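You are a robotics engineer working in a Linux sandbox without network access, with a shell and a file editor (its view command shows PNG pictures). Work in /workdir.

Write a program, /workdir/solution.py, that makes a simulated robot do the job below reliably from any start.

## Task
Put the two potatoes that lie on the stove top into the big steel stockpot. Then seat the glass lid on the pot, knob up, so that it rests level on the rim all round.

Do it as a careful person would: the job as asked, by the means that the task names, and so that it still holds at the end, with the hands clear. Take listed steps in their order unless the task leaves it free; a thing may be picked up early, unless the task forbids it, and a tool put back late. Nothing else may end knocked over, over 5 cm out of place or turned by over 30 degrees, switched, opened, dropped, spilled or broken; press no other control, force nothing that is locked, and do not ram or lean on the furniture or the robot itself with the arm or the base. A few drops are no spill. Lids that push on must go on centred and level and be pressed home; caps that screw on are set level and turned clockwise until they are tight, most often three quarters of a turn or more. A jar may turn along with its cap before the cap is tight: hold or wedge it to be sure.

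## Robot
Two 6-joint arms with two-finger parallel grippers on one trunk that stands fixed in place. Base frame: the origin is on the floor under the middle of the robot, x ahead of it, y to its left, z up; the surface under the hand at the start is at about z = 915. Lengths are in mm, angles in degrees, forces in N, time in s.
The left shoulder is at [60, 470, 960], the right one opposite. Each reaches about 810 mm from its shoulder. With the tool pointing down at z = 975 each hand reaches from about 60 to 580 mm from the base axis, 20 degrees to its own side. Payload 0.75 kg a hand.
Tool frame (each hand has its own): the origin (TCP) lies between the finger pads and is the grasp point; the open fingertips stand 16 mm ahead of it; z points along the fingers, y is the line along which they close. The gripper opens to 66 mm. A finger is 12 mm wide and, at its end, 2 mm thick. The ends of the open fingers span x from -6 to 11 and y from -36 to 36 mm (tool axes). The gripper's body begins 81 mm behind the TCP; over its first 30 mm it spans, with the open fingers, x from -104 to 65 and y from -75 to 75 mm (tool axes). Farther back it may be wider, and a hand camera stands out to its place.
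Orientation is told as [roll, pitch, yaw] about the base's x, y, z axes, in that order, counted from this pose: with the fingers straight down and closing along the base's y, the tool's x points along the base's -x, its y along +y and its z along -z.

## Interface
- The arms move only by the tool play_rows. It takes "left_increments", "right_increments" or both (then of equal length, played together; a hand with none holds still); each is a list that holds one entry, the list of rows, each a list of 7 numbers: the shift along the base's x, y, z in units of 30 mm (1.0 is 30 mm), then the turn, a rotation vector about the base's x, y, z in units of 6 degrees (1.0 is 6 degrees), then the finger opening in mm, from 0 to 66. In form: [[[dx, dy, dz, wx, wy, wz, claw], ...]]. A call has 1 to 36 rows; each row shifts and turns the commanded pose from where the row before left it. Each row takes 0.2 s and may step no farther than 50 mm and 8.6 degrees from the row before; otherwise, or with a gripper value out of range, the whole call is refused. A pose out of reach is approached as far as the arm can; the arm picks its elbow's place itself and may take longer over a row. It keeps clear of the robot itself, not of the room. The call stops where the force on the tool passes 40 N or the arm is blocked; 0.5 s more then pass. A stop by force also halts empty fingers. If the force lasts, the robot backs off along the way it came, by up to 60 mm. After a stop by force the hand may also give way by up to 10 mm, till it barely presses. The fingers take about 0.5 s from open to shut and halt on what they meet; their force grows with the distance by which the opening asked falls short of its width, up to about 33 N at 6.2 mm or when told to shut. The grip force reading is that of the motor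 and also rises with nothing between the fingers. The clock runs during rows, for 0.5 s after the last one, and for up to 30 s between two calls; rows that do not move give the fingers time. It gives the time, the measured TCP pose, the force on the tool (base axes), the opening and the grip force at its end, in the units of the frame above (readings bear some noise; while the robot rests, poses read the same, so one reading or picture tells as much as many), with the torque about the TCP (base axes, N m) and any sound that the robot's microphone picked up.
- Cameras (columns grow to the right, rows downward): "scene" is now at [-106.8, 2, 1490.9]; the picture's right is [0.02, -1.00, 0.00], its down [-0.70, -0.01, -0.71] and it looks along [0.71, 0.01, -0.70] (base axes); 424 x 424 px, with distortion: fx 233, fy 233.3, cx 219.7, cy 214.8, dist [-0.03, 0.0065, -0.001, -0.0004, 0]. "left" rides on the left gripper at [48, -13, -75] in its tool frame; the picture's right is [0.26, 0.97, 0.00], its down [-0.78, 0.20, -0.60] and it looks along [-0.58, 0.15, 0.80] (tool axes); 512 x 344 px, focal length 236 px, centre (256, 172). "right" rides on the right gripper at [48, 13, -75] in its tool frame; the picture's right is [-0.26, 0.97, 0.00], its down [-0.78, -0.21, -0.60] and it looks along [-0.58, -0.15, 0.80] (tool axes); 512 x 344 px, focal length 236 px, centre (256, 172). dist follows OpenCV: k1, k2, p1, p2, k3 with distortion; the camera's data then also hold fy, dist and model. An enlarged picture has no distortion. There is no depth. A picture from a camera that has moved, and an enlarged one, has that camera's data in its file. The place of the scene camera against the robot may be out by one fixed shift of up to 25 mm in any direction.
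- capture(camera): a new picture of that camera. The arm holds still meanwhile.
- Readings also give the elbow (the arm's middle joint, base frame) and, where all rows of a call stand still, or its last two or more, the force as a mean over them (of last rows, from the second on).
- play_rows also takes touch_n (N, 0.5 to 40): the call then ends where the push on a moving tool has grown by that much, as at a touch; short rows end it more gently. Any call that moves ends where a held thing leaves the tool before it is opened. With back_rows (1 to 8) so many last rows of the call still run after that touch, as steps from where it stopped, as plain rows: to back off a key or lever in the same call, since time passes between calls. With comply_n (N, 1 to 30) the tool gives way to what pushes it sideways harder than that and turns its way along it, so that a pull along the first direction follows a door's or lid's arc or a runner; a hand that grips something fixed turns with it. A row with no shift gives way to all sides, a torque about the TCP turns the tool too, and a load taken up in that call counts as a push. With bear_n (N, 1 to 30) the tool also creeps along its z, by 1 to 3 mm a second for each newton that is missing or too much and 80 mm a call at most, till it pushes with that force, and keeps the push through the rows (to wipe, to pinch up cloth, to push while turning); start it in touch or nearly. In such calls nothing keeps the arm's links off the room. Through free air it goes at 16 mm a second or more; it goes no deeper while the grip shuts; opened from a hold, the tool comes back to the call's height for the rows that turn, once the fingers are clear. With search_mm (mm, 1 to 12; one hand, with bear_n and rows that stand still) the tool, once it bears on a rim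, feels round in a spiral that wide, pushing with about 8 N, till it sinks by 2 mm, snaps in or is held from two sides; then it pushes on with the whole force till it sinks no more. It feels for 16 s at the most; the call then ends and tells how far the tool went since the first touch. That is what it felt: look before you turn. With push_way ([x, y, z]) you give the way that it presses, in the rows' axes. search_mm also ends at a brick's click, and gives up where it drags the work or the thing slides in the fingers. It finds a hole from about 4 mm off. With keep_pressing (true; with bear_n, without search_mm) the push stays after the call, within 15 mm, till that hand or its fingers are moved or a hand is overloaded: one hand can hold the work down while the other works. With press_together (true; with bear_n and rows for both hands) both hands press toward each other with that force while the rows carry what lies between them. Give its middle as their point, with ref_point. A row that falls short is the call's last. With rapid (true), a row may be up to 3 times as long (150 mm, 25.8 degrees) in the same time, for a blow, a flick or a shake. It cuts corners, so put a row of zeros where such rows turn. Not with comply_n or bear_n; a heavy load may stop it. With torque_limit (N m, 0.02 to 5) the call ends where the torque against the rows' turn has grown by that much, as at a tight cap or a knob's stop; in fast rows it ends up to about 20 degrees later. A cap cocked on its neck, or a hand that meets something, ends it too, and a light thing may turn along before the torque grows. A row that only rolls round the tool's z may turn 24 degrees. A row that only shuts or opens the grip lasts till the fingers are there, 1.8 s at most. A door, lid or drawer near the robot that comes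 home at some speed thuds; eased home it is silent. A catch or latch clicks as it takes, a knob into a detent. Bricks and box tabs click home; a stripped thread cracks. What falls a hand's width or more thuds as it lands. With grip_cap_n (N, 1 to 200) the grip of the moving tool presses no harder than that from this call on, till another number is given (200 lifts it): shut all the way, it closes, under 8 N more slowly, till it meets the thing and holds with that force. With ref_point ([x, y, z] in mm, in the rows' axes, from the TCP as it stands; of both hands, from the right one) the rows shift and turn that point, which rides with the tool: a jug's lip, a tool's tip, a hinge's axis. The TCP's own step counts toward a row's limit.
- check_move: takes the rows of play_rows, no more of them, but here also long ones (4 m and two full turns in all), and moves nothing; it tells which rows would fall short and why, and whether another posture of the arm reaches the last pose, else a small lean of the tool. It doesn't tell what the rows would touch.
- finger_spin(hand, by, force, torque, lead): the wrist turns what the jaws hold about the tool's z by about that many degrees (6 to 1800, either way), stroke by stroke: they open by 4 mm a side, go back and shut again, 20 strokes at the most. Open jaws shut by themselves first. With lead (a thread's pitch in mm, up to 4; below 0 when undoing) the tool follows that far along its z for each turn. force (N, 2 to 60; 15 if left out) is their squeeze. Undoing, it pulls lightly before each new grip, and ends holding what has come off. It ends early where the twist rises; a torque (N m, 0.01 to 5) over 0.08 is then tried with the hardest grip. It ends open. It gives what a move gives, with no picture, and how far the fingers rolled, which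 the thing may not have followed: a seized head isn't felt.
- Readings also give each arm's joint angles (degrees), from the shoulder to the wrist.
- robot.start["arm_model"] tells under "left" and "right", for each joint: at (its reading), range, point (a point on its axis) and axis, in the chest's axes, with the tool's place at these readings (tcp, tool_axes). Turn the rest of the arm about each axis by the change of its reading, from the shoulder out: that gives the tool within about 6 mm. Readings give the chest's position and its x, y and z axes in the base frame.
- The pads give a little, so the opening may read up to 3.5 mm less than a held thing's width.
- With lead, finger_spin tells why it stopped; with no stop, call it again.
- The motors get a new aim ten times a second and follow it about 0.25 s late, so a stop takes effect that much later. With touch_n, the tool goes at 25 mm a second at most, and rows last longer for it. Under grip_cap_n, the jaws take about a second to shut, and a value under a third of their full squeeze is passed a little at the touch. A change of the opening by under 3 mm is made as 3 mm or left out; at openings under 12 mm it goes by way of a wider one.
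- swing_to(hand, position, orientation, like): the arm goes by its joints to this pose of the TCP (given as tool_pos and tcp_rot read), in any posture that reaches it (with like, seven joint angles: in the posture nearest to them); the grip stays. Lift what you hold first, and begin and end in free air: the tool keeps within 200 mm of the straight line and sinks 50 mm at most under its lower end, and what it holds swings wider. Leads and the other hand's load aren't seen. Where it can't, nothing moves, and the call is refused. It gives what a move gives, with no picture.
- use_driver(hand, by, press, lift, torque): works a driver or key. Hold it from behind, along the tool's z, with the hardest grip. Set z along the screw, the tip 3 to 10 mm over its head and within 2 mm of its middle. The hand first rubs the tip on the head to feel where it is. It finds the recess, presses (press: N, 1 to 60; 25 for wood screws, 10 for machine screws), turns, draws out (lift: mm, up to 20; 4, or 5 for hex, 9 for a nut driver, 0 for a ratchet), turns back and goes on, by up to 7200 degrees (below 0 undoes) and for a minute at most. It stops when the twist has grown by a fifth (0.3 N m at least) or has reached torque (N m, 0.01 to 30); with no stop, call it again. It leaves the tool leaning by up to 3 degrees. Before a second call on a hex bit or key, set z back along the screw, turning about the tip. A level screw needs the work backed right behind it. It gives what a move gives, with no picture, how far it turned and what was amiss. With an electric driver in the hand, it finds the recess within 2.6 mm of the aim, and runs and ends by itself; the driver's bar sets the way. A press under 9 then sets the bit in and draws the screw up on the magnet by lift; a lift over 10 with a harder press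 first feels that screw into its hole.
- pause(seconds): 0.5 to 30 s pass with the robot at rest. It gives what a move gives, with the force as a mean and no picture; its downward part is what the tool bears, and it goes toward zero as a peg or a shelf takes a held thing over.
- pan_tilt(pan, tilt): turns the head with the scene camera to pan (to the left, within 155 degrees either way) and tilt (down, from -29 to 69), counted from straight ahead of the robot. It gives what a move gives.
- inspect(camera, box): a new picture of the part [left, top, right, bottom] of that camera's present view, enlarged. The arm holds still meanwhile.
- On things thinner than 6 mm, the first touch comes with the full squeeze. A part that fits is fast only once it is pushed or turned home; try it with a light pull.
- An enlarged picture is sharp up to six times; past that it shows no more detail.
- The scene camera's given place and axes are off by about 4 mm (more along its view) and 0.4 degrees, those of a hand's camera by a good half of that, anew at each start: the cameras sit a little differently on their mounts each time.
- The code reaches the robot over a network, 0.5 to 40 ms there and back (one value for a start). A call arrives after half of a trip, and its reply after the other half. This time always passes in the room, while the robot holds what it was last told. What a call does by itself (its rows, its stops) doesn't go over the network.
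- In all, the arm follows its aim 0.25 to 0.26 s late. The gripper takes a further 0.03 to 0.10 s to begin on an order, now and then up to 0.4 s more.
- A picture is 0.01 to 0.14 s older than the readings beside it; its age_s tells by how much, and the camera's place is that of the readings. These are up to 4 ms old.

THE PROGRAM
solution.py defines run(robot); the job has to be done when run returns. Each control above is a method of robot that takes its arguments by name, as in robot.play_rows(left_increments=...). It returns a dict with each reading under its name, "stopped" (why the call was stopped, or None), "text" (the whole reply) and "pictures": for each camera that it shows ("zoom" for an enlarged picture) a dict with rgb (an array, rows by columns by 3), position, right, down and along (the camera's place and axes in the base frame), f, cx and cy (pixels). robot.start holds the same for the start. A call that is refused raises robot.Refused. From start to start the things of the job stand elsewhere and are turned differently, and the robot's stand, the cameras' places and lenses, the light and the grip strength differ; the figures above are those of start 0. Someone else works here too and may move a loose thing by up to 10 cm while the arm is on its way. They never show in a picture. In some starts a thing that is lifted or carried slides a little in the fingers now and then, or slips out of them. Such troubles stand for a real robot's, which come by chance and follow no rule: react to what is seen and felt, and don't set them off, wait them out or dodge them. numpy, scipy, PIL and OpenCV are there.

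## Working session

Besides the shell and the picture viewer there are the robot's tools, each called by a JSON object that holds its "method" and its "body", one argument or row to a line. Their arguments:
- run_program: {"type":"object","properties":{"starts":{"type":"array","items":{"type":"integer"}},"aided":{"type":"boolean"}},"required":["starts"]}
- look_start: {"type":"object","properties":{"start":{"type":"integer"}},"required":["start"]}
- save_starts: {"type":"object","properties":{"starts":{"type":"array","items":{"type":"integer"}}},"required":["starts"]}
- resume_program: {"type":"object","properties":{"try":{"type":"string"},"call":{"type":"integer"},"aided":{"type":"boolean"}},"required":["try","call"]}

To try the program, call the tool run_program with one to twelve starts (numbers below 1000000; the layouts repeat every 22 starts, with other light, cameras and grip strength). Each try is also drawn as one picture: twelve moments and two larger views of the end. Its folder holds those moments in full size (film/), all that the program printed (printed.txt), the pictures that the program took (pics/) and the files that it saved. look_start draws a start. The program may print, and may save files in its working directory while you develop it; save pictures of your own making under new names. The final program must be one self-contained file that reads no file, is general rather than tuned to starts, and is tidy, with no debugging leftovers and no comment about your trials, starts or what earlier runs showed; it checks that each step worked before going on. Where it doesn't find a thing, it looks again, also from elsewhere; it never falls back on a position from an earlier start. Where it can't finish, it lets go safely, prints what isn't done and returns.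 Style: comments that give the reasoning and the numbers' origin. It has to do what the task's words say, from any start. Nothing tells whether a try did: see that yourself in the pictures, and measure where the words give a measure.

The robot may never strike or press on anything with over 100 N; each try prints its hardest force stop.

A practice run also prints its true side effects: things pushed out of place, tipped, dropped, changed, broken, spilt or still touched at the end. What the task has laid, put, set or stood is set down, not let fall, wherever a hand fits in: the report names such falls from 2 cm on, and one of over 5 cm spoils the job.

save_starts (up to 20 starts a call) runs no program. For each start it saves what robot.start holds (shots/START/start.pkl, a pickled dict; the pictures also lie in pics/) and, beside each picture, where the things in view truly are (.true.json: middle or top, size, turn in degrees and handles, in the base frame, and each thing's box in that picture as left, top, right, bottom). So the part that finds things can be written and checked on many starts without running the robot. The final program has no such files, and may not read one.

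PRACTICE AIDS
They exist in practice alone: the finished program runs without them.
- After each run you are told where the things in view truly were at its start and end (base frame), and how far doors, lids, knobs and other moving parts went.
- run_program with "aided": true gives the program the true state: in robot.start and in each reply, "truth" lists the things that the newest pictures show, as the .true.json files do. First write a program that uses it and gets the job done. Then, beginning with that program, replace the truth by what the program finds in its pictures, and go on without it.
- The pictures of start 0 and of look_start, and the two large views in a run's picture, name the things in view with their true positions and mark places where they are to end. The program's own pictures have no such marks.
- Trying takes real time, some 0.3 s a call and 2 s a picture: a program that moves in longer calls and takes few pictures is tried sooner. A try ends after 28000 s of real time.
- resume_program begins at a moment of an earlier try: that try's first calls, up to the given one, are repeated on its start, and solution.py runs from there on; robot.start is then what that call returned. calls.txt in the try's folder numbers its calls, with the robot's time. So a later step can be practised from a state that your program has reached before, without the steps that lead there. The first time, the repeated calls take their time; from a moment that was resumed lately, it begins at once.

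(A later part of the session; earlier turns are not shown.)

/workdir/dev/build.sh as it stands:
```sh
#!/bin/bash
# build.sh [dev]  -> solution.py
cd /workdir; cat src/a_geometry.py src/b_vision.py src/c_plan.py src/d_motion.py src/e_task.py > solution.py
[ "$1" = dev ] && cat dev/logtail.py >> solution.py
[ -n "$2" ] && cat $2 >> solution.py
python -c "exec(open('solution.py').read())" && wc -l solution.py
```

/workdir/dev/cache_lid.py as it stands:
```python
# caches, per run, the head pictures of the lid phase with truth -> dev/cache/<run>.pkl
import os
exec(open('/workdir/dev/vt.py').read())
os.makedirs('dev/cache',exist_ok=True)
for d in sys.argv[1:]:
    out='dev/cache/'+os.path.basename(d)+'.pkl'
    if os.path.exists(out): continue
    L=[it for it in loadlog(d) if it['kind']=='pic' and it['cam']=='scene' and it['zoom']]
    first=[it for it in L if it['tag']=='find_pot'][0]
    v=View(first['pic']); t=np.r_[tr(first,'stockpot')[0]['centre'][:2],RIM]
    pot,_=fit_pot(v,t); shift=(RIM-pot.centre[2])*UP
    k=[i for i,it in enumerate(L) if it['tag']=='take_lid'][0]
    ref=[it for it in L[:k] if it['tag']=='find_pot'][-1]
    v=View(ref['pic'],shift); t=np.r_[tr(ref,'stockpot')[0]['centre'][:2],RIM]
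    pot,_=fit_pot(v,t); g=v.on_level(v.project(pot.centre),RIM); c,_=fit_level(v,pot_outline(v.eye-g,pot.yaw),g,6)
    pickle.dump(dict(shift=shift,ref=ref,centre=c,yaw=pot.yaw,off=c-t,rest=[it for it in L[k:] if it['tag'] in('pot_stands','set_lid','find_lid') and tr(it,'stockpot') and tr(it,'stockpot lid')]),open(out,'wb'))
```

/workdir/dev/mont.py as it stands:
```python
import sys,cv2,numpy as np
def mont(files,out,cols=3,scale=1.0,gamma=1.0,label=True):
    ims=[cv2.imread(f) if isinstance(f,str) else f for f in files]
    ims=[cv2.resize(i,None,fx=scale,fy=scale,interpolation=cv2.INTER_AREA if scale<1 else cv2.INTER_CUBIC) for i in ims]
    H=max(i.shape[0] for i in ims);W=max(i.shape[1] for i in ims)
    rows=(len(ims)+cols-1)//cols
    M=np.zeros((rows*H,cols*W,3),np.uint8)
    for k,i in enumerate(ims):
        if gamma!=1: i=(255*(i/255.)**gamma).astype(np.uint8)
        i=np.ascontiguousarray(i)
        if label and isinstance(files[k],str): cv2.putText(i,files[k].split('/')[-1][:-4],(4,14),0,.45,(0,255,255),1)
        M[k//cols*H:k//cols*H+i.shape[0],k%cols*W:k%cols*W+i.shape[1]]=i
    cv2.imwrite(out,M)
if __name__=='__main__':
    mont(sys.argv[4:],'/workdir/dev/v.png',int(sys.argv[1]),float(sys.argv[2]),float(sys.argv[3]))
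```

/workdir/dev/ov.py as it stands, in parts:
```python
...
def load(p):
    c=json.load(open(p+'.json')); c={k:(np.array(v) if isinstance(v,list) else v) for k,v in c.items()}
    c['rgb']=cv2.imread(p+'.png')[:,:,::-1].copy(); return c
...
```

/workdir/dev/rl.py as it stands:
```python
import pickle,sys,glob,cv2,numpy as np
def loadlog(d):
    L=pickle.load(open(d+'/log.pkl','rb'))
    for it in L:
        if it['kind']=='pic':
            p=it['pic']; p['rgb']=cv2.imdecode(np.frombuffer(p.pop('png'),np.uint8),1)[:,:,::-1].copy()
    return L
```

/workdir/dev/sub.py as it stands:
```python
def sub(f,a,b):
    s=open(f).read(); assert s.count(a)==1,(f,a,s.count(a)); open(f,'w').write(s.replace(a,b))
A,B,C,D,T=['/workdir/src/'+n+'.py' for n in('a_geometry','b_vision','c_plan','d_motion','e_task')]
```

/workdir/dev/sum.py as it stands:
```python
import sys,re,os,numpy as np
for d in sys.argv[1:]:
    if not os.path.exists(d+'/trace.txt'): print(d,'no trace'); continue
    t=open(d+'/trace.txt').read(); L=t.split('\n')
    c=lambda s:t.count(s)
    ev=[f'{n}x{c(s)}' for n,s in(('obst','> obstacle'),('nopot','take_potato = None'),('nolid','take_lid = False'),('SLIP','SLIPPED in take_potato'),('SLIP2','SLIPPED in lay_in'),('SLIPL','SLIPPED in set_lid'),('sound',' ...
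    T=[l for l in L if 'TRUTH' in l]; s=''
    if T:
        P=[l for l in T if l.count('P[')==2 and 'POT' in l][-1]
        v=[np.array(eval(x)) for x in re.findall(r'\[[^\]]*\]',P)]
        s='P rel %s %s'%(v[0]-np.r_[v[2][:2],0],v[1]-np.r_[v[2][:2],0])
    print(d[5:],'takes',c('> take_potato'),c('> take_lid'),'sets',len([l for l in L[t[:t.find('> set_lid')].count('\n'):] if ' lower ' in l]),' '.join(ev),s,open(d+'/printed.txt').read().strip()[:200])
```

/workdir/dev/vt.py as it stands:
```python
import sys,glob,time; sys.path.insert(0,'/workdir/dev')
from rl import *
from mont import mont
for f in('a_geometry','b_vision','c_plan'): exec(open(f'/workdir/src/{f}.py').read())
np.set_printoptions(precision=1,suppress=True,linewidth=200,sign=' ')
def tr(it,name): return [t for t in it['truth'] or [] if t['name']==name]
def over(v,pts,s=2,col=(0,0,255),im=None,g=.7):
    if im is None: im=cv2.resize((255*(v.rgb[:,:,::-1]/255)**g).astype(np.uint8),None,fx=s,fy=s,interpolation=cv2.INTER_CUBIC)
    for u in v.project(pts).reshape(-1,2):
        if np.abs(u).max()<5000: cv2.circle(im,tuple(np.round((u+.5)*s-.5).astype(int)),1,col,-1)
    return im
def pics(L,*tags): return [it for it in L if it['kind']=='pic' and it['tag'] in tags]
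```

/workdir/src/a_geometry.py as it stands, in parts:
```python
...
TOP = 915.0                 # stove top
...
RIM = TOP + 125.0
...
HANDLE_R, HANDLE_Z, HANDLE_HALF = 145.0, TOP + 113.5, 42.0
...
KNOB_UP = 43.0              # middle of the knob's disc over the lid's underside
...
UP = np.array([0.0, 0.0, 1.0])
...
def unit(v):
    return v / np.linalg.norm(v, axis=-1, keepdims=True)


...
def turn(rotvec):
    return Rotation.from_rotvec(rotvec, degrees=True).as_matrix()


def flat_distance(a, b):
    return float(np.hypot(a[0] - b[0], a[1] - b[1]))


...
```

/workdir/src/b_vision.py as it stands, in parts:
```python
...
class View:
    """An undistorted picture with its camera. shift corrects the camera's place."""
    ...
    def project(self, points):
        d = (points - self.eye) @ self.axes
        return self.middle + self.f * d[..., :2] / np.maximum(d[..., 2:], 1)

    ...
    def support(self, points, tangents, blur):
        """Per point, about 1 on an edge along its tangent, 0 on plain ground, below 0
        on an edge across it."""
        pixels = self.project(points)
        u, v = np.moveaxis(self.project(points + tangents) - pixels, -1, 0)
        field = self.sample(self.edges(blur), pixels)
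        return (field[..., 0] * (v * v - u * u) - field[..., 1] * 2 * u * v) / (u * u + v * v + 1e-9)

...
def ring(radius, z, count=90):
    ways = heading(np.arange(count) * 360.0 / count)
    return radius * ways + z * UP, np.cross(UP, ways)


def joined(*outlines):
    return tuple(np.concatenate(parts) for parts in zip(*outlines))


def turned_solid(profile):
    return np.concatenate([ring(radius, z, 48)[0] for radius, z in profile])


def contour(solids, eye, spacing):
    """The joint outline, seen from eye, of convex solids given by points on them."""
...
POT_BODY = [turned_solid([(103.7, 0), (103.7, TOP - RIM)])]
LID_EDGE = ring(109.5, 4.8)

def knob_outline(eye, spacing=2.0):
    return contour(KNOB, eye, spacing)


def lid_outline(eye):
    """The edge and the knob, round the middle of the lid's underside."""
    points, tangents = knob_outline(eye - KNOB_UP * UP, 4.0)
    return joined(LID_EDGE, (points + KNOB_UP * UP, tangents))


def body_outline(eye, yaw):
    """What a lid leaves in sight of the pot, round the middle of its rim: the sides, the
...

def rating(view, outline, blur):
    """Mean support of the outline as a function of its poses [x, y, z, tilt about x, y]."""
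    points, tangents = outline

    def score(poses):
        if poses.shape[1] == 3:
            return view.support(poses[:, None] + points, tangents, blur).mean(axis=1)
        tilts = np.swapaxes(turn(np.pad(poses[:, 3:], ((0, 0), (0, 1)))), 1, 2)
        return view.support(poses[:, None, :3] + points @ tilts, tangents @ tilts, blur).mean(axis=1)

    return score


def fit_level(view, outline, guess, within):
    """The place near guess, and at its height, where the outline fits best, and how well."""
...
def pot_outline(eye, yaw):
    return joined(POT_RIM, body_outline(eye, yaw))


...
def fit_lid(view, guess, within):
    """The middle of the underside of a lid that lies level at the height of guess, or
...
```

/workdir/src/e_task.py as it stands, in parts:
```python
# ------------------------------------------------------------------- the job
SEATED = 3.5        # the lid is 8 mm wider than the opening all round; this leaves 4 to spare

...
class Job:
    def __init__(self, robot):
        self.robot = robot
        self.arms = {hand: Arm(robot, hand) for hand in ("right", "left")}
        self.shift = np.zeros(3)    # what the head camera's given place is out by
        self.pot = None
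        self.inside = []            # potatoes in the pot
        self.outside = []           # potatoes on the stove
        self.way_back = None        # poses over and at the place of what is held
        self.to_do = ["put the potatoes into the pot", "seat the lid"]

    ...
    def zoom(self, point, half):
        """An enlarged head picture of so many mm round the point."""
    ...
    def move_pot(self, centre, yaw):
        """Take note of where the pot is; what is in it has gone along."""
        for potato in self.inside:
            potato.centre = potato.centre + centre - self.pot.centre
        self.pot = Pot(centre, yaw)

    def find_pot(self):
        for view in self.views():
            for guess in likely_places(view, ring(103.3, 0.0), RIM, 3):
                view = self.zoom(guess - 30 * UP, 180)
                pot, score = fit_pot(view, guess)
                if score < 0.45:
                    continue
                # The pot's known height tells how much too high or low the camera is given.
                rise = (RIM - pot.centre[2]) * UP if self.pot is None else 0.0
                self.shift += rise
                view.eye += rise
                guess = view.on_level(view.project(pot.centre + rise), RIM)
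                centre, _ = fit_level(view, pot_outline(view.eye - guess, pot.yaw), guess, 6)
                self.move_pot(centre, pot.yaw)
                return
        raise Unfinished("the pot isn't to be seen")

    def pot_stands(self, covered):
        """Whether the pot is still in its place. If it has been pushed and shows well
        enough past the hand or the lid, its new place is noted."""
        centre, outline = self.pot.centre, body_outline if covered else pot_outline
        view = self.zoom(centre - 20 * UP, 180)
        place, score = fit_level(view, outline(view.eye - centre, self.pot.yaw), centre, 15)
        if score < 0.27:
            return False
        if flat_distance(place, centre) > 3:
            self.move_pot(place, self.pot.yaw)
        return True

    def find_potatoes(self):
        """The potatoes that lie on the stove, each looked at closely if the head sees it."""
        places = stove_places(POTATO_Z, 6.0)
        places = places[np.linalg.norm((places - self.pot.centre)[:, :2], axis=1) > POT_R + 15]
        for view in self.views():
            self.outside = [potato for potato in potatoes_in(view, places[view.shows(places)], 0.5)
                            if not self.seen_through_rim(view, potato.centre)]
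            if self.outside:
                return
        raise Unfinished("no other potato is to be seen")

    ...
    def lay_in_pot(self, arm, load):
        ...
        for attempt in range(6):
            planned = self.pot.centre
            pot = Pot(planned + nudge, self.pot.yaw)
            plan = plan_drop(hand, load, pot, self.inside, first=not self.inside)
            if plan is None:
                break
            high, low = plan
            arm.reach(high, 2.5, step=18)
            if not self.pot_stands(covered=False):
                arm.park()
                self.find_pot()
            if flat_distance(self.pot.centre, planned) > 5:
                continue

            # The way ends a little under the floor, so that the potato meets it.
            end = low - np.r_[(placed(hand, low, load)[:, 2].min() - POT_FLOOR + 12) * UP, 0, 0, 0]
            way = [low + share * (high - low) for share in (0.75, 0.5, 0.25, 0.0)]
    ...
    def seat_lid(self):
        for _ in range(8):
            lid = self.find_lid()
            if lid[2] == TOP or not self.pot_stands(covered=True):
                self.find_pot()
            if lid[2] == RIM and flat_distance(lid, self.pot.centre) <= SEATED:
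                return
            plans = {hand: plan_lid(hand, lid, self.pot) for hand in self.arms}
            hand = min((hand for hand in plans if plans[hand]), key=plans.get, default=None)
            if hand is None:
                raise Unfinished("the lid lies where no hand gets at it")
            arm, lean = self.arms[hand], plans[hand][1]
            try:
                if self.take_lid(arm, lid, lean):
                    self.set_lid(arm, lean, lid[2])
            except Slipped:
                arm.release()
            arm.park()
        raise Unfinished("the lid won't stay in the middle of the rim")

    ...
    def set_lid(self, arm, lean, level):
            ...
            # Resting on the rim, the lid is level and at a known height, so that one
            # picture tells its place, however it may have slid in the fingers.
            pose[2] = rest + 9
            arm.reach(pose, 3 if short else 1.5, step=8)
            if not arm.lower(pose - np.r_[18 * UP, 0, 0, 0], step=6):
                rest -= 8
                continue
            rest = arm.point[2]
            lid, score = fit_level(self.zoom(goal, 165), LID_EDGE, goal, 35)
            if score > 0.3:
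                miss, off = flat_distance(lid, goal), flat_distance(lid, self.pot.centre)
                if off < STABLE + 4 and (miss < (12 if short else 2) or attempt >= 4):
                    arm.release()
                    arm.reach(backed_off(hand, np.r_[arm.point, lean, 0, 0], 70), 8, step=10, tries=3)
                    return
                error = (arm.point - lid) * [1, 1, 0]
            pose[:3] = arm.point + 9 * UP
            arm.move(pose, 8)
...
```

View /workdir/dev/v.png

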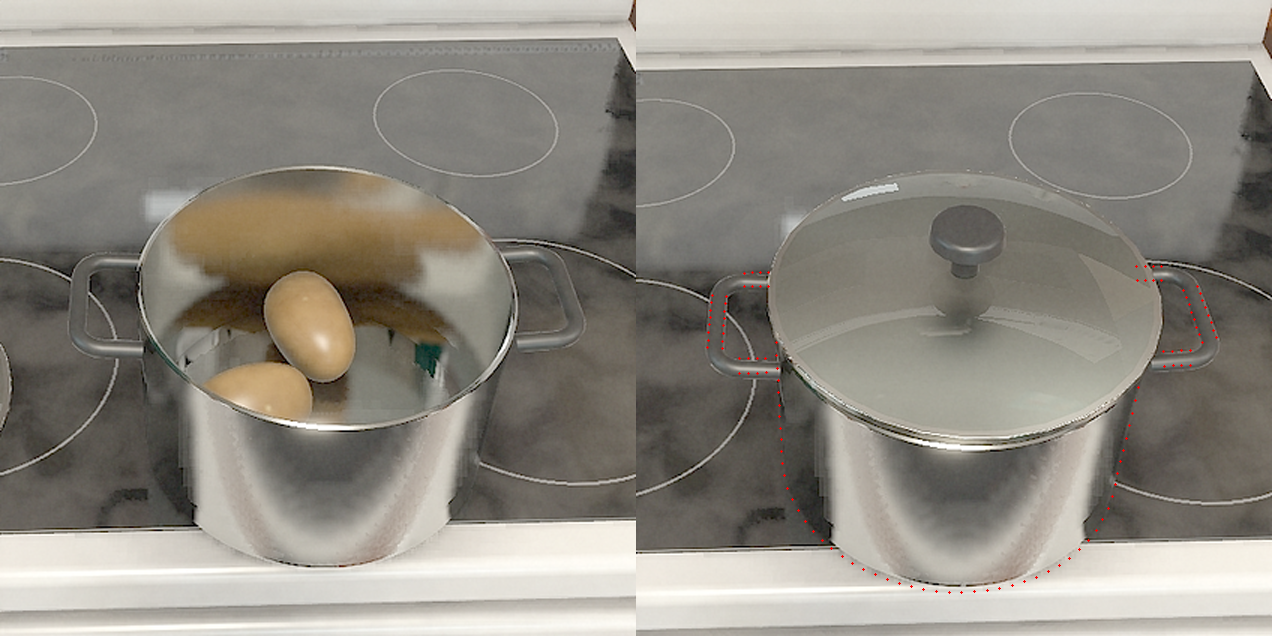

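```bash
cd /workdir && cat > dev/t2.py <<'E'
exec(open('/workdir/dev/vt.py').read())
np.set_printoptions(precision=2,linewidth=220)
Cs=[pickle.load(open(f,'rb')) for f in sorted(glob.glob('dev/cache/*.pkl'))]
V=[(View(C['ref']['pic'],C['shift']),C['centre'],C['yaw']) for C in Cs]
def prof(fn,vals,sel=lambda c,y:True):
    return np.array([np.mean([v.support(*(lambda o:(o[0]+c,o[1]))(fn(v.eye-c,y,x)),0.6).mean() for v,c,y in V if sel(c,y)]) for x in vals])
def foot(eye,r,z,lo,hi):
    P,T_=ring(r,z,120); a=np.degrees(np.arccos(unit(P*[1,1,0])@unit(eye*[1,1,0]))); k=(a>=lo)&(a<hi); return P[k],T_[k]
rs=np.arange(94,107,1.0); print('r     ',rs)
for lo,hi in((0,25),(25,50),(50,70)):
    print('near',lo,prof(lambda e,y,r:foot(e,r,-125,lo,hi),rs,lambda c,y:c[0]<430))
    print('far ',lo,prof(lambda e,y,r:foot(e,r,-125,lo,hi),rs,lambda c,y:c[0]>=430))
def sides(eye,r):
    P,T_=contour([turned_solid([(r,0),(r,-125)])],eye,7.); k=(P[:,2]<-25)&(P[:,2]>-120); return P[k],T_[k]
rs=np.arange(99,109,1.0); print('sides',rs,prof(lambda e,y,r:sides(e,r),rs))
def tube(eye,yaw,part,off,which):
    r,half=136.3,34.5
    line=[(x,s*half,1,0) for x in np.linspace(110,r-14,4) for s in(-1,1)] if part=='stub' else [(r,y,0,1) for y in np.arange(-21,22,6)]
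    line=np.vstack([line,-np.array(line)]); ax=turn(yaw*UP)[:,:2].T
    t,w=line[:,:2]@ax+(HANDLE_Z-RIM)*UP,line[:,2:]@ax
    mid=np.c_[line[:,0],0*line[:,0]]@ax if part=='stub' else 0*t
    out=(t-mid)*[1,1,0]; n=unit(np.cross(w,t-eye)); n*=np.sign((n*out).sum(1))[:,None]
    k={'near':out@eye>0,'far':out@eye<0}[which]
    return (t+off*n)[k],w[k]
os_=np.arange(-8,9,1.0); print('off',os_)
for part in('stub','bar'):
  for nm,sel in(('yaw90',lambda c,y:abs(y-90)<30),('yaw0',lambda c,y:abs(y-90)>30)):
    for which in('near','far'): print(part,nm,which,prof(lambda e,y,o:tube(e,y,part,o,which),os_,sel))
E
python dev/t2.py | sed 's/0\././g'
```

```text
r      [  94.   95.   96.   97.   98.   99.  10.  101.  102.  103.  104.  105.  106.]
near 0 [ .11  .09  .11  .18  .32  .6   .81  .62  .48  .59  .69  .7   .65]
far  0 [ .01  .04  .08  .15  .26  .34  .31  .35  .54  .71  .86  .95  .89]
near 25 [ .03  .03  .06  .1   .15  .27  .44  .44  .4   .6   .74  .72  .62]
far  25 [-.03  .    .03  .05  .11  .18  .2   .27  .53  .76  .85  .81  .67]
near 50 [ .1   .07 -.01 -.06 -.07 -.04  .01  .12  .31  .55  .57  .38  .23]
far  50 [-.04 -.04 -.04 -.05 -.06 -.05  .02  .14  .4   .69  .69  .47  .28]
sides [  99.  10.  101.  102.  103.  104.  105.  106.  107.  108.] [ .29  .33  .41  .5   .62  .57  .21 -.07 -.13 -.14]
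off [-8. -7. -6. -5. -4. -3. -2. -1.  .  1.  2.  3.  4.  5.  6.  7.  8.]
stub yaw90 near [ .08  .05  .08  .19  .44  .56  .6   .78  .92  .86  .81  .94  .95  .75  .61  .55  .43]
stub yaw90 far [ .24  .42  .53  .63  .78  .9   .85  .82  .92  .84  .7   .63  .49  .33  .23  .2   .21]
stub yaw0 near [-.28 -.24 -.04  .15  .19  .11 -.03 -.16 -.18 -.17 -.12  .07  .3   .35  .22  .04 -.12]
stub yaw0 far [-.09 -.05  .05  .18  .21  .09 -.08 -.17 -.18 -.13 -.02  .11  .34  .39  .23  .01 -.08]
bar yaw90 near [-.02 -.    .24  .77  .89  .51  .13  .07  .07  .08  .12  .32  .84  .94  .48  .03 -.14]
bar yaw90 far [-.03  .    .23  .68  .79  .4   .26  .33  .31  .2   .24  .61  .98  .85  .24 -.08 -.14]
bar yaw0 near [ .12  .07  .07  .42  .9   .62  .67  1.09  .8   .71  1.04  .93  .62  .6   .7   .24  .12]
bar yaw0 far [ .52  .47  .8   1.06  .73  .69  .99  .96  .67  .82  .85  .74  .97  .76  .28  .08  .07]
```

```bash
cd /workdir && cat > dev/t3.py <<'E'
exec(open('/workdir/dev/vt.py').read())
np.set_printoptions(precision=2,linewidth=220)
Cs=[pickle.load(open(f,'rb')) for f in sorted(glob.glob('dev/cache/*.pkl'))]
V=[]
for C in Cs:
    for it in C['rest']:
        lt=tr(it,'stockpot lid')[0]; l=np.r_[lt['centre'][:2],RIM]+C['off']; p=np.r_[tr(it,'stockpot')[0]['centre'][:2],RIM]+C['off']
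        if it['tag']!='pot_stands' and abs(lt['centre'][2]-1065)<1 and flat_distance(l,p)<6: V.append((View(it['pic'],C['shift']),l,it['tag']))
def arc(eye,r,z,lo,hi):
    P,T_=ring(r,z,120); a=np.degrees(np.arccos(unit(P*[1,1,0])@unit(eye*[1,1,0]))); k=(a>=lo)&(a<hi); return P[k],T_[k]
rs=np.arange(99,119,1.0); print(' '*16,rs.astype(int))
for tag in('find_lid','set_lid'):
  for lo,hi in((0,30),(30,60),(60,90),(90,120),(120,150),(150,181)):
    print(tag.ljust(9),'%3d'%lo,' '.join('%3d'%(100*np.mean([v.support(*(lambda o:(o[0]+c,o[1]))(arc(v.eye-c,r,4.8,lo,hi)),0.6).mean() for v,c,t in V if t==tag])) for r in rs))
C=pickle.load(open('dev/cache/015_start1010.pkl','rb')); it=[i for i in C['rest'] if i['tag']=='set_lid'][-1]
C2=pickle.load(open('dev/cache/013_start7.pkl','rb')); it2=[i for i in C2['rest'] if i['tag']=='set_lid'][-1]
cv2.imwrite('dev/v.png',np.hstack([over(View(i['pic']),np.zeros((0,3)),s=2,g=.6)[150:700,120:740] for i in(it,it2)]))
E
python dev/t3.py
```

```text
                 [  99  100  101  102  103  104  105  106  107  108  109  110  111  112  113  114  115  116  117  118]
find_lid    0   8   6   5   8  22  45  54  44  50  70  76  81  77  62  56  51  33  11  -1  -3
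find_lid   30  -2  -3  -3  -1   6  27  41  29  30  52  65  75  74  62  48  29  12   4   0   0
find_lid   60  -7  -7  -7  -5   3  32  56  34  22  40  54  54  29   3  -8 -12 -13 -13 -14 -14
find_lid   90   5   4   3   4  11  36  57  46  37  46  54  42  15  -4  -9 -10 -10 -11 -10 -10
find_lid  120  22  21  19  18  23  38  52  55  59  72  83  72  45  21  10   7   8   9   9   9
find_lid  150  25  24  21  19  22  31  42  54  72  90  95  82  62  46  38  36  36  37  37  35
set_lid     0  -4  -5  -4   0  12  26  28  26  52  85  83  75  66  50  49  49  31  11  -1  -3
set_lid    30  -2  -2  -1  -1   6  27  36  24  32  62  73  73  66  53  38  22   7   1   0   0
set_lid    60  -6  -7  -7  -6   3  35  57  31  19  39  53  54  29   2  -9 -12 -12 -12 -13 -14
set_lid    90   2   1   1   1   7  28  50  41  33  44  53  42  12  -6 -11 -12 -12 -12 -11 -11
set_lid   120  12  11   9  10  14  24  32  33  33  39  46  41  26  12   6   5   5   6   7   8
set_lid   150   7   7   8   9  11  15  19  21  25  31  36  33  26  19  16  15  15  16  17  16
```

View /workdir/dev/v.png

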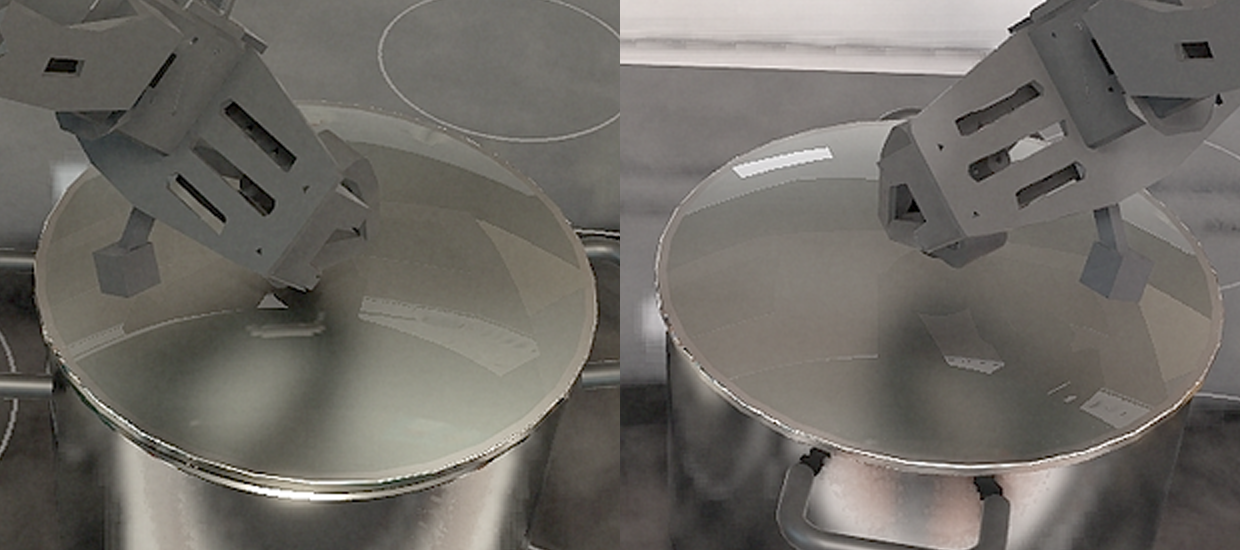

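```bash
cd /workdir && cat > dev/ev_lid.py <<'E'
exec(open('/workdir/dev/vt.py').read())
def snapped(view, outline, centre):
    points, tangents = outline
    offsets = np.arange(-6, 6.1, 0.5)[:, None]
    tries = points + offsets[..., None] * unit(np.cross(tangents, centre + points - view.eye))
    support = view.support(centre + tries, tangents, 0.8) - 0.03 * np.abs(offsets)
    clear = support.max(axis=0) > 0.4
    return tries[support.argmax(axis=0), np.arange(len(points))][clear], tangents[clear]
E2={'one':LID_EDGE,'two':joined(ring(109.4,4.8),ring(105.0,4.8)),'two60':joined(ring(109.4,4.8),ring(105.0,4.8,60)),'b':joined(ring(109.3,4.8),ring(105.2,4.8,60),(lambda P,T_:(P[P[:,0]<-40],T_[P[:,0]<-40]))(*ring(109.3,0)))}
R={}
def add(k,f,fit,t): R.setdefault(k,[]).append((*(fit[0]-t)[:2],fit[1],f[10:-4]))
for f in sorted(glob.glob('dev/cache/*.pkl')):
    C=pickle.load(open(f,'rb')); v=View(C['ref']['pic'],C['shift']); marks=snapped(v,body_outline(v.eye-C['centre'],C['yaw']),C['centre'])
    for it in C['rest']:
        v=View(it['pic'],C['shift']); p=np.r_[tr(it,'stockpot')[0]['centre'][:2],RIM]+C['off']; lt=tr(it,'stockpot lid')[0]; l=np.r_[lt['centre'][:2],RIM]+C['off']
        if it['tag']=='pot_stands':
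            add('body',f,fit_level(v,body_outline(v.eye-p,C['yaw']),p,15),p); add('snap',f,fit_level(v,marks,p,15),p)
            q=p+[40,-50,0]; add('snapfalse',f,fit_level(v,marks,q,15),q)
        elif abs(lt['centre'][2]-1065)<1 and flat_distance(l,p)<15:
            for k,o in E2.items():
                if it['tag']=='set_lid': add('held '+k,f,fit_level(v,o,l,15),l)
                else:
                    pts,tg=knob_outline(v.eye-l-KNOB_UP*UP,4.0); add('free '+k,f,fit_level(v,joined(o,(pts+KNOB_UP*UP,tg)),l,6),l)
for k in sorted(R):
    e=np.array([r[:3] for r in R[k]]); n=np.hypot(e[:,0],e[:,1])
    print(k.ljust(11),len(e),'mean',e[:,:2].mean(0),'sd',e[:,:2].std(0),'worst',np.sort(n)[-4:],R[k][n.argmax()][3],'score %.2f %.2f'%(e[:,2].min(),e[:,2].max()))
E
python dev/ev_lid.py
```

```text
body        162 mean [-0.5 -0. ] sd [ 1.2  0.4] worst [ 3.8  4.   4.1  4.1] 015_start1010 score 0.36 0.76
free b      76 mean [ 0.2  0. ] sd [ 0.5  0.4] worst [ 1.2  1.2  1.4  1.5] 014_start19 score 0.63 0.76
free one    76 mean [-0.6  0. ] sd [ 0.6  0.4] worst [ 1.5  1.6  1.7  1.8] 013_start9 score 0.70 0.91
free two    76 mean [-0.2 -0. ] sd [ 0.6  0.4] worst [ 1.4  1.5  1.5  1.5] 012_start1 score 0.57 0.79
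free two60  76 mean [-0.3 -0. ] sd [ 0.6  0.4] worst [ 1.4  1.5  1.5  1.8] 013_start9 score 0.61 0.78
held b      68 mean [ 0.4 -0.1] sd [ 0.6  0.4] worst [ 1.4  1.4  1.5  1.5] 013_start11 score 0.45 0.59
held one    68 mean [-0.2 -0.2] sd [ 1.   0.6] worst [ 1.7  1.9  3.4  4.2] 015_start1010 score 0.48 0.66
held two    68 mean [-0.3 -0.1] sd [ 1.3  0.5] worst [ 3.5  3.6  4.2  4.2] 015_start1008 score 0.41 0.57
held two60  68 mean [-0.1 -0.1] sd [ 1.1  0.5] worst [ 2.4  2.5  3.4  4.2] 015_start1008 score 0.44 0.59
snap        162 mean [-0.1 -0. ] sd [ 0.2  0.1] worst [ 0.4  0.5  0.5  0.6] 015_start1004 score 0.52 0.96
snapfalse   162 mean [ 2.8  4.1] sd [ 12.6   8.6] worst [ 25.2  25.6  25.8  32.9] 015_start1011 score 0.00 0.27
```

```bash
cd /workdir && python - <<'E'
exec(open('dev/sub.py').read())
sub(B,'''def lid_outline(eye):
    """The edge and the knob, round the middle of the lid's underside."""
    points, tangents = knob_outline(eye - KNOB_UP * UP, 4.0)
    return joined(LID_EDGE, (points + KNOB_UP * UP, tangents))
''','''def band_outline(eye):
    """The lid's steel band, round the middle of its underside. With all three edges that
    show of it, it isn't confused with the pot's rim just below."""
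    points, tangents = ring(109.3, 0.0)
    facing = points @ unit(eye * [1, 1, 0]) > 40
    return joined(LID_EDGE, ring(105.2, 4.8, 60), (points[facing], tangents[facing]))


def lid_outline(eye):
    points, tangents = knob_outline(eye - KNOB_UP * UP, 4.0)
    return joined(band_outline(eye), (points + KNOB_UP * UP, tangents))
''')
sub(B,"LID_EDGE = ring(109.5, 4.8)","LID_EDGE = ring(109.3, 4.8)")
sub(B,'''def rating(view, outline, blur):''','''def snapped(view, outline, centre):
    """The outline as it truly shows in this light: each point moved across it onto the
    clearest edge within 6 mm, and left out where there is none."""
    points, tangents = outline
    offsets = np.arange(-6, 6.1, 0.5)[:, None]
    tries = points + offsets[..., None] * unit(np.cross(tangents, centre + points - view.eye))
    support = view.support(centre + tries, tangents, 0.8) - 0.03 * np.abs(offsets)
    clear = support.max(axis=0) > 0.4
    return tries[support.argmax(axis=0), np.arange(len(points))][clear], tangents[clear]


def rating(view, outline, blur):''')
sub(T,"""        self.pot = None
""","""        self.pot = None
        self.pot_marks = None       # the pot's outline below the rim, as the head sees it
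""")
sub(T,"""                self.move_pot(centre, pot.yaw)
                return
""","""                self.move_pot(centre, pot.yaw)
                self.pot_marks = snapped(view, body_outline(view.eye - centre, pot.yaw), centre)
                return
""")
s=open(T).read(); a=s.index("    def pot_stands("); b=s.index("    def find_potatoes(")
s=s[:a]+'''    def follow_pot(self):
        """Note the pot's place anew, in case it has been pushed; its sides and handles show
        past the hand and the lid. False if they aren't found."""
        for within, least in ((15, 0.36), (120, 0.45)):
            view = self.zoom(self.pot.centre - 20 * UP, 165 + within)
            place, score = fit_level(view, self.pot_marks, self.pot.centre, within)
            if score > least:
                self.move_pot(place, self.pot.yaw)
                return True
        return False

'''+s[b:]
s=s.replace("self.pot_stands(covered=False)","self.follow_pot()").replace("self.pot_stands(covered=True)","self.follow_pot()")
open(T,'w').write(s)
sub(T,"lid, score = fit_level(self.zoom(goal, 165), LID_EDGE, goal, 35)\n            if score > 0.3:","view = self.zoom(goal, 165)\n            lid, score = fit_level(view, band_outline(view.eye - goal), goal, 35)\n            if score > 0.3:")
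sub(T,"SEATED = 3.5        # the lid is 8 mm wider than the opening all round; this leaves 4 to spare","SEATED = 3.0        # the lid is 8 mm wider than the opening all round, and is measured to 2 mm")
E
sed -i "s/'pot_stands'/'follow_pot'/" dev/logtail.py; sed -i "s/pot_stands = False/follow_pot = False/" dev/sum.py; dev/build.sh dev
cat > dev/t4.py <<'E'
exec(open('/workdir/dev/vt.py').read())
R=[];W=[];S=[]
for d in sorted(glob.glob('runs/01[345]*')):
    C=pickle.load(open('dev/cache/'+d[5:]+'.pkl','rb')); L=[it for it in loadlog(d) if it['kind']=='pic' and it['zoom']]
    marks=None
    for it in L:
        if it['tag']=='take_lid': break
        v=View(it['pic'],C['shift'])
        if it['tag']=='find_pot' and it['pic']['f']>500:
            t=np.r_[tr(it,'stockpot')[0]['centre'][:2],RIM]; c,_=fit_level(v,pot_outline(v.eye-t,C['yaw']),t+C['off'],6); off=c-t; marks=snapped(v,body_outline(v.eye-c,C['yaw']),c)
        elif it['tag']=='pot_stands':
            p=np.r_[tr(it,'stockpot')[0]['centre'][:2],RIM]+off; q,s=fit_level(v,marks,p,15); R.append((flat_distance(p,q),s))
        elif it['tag']=='find_potatoes':
            g=c+[0,260,0]; W.append(fit_level(v,marks,g,120)[1])
        elif it['tag']=='find_lid' and it['pic']['f']>500:
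            l=np.r_[tr(it,'stockpot lid')[0]['centre'][:2],TOP]+C['off'] if tr(it,'stockpot lid') else None
            if l is not None and np.linalg.norm(v.project(l)-212)<60:
                q=fit_lid(v,l+[10,10,0],35); S.append(flat_distance(q,l) if q is not None else 99)
R=np.array(R); np.set_printoptions(precision=2)
print('potato phase err',np.sort(R[:,0])[-5:],'score',np.sort(R[:,1])[:5],'false wide',np.sort(W)[-5:],'stove lid',len(S),np.sort(S)[-5:])
E
python dev/t4.py
```

```text
1395 solution.py
potato phase err [ 0.35  0.35  0.35  0.48  0.96] score [ 0.68  0.7   0.71  0.72  0.72] false wide [] stove lid 32 [ 3.    3.38  3.69  4.26  5.35]
```

```bash
cd /workdir; ls; ls runs | tail -30; wc -l src/*.py solution.py
```

```text
dev
pics
runs
shots
solution.py
src
start0
013_start2
013_start3
013_start4
013_start5
013_start6
013_start7
013_start8
013_start9
014_start12
014_start13
014_start14
014_start15
014_start16
014_start17
014_start18
014_start19
014_start20
014_start21
015_start1001
015_start1002
015_start1003
015_start1004
015_start1005
015_start1006
015_start1007
015_start1008
015_start1009
015_start1010
015_start1011
015_start1012
   166 src/a_geometry.py
   348 src/b_vision.py
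   217 src/c_plan.py
   163 src/d_motion.py
   438 src/e_task.py
  1395 solution.py
  2727 total
```

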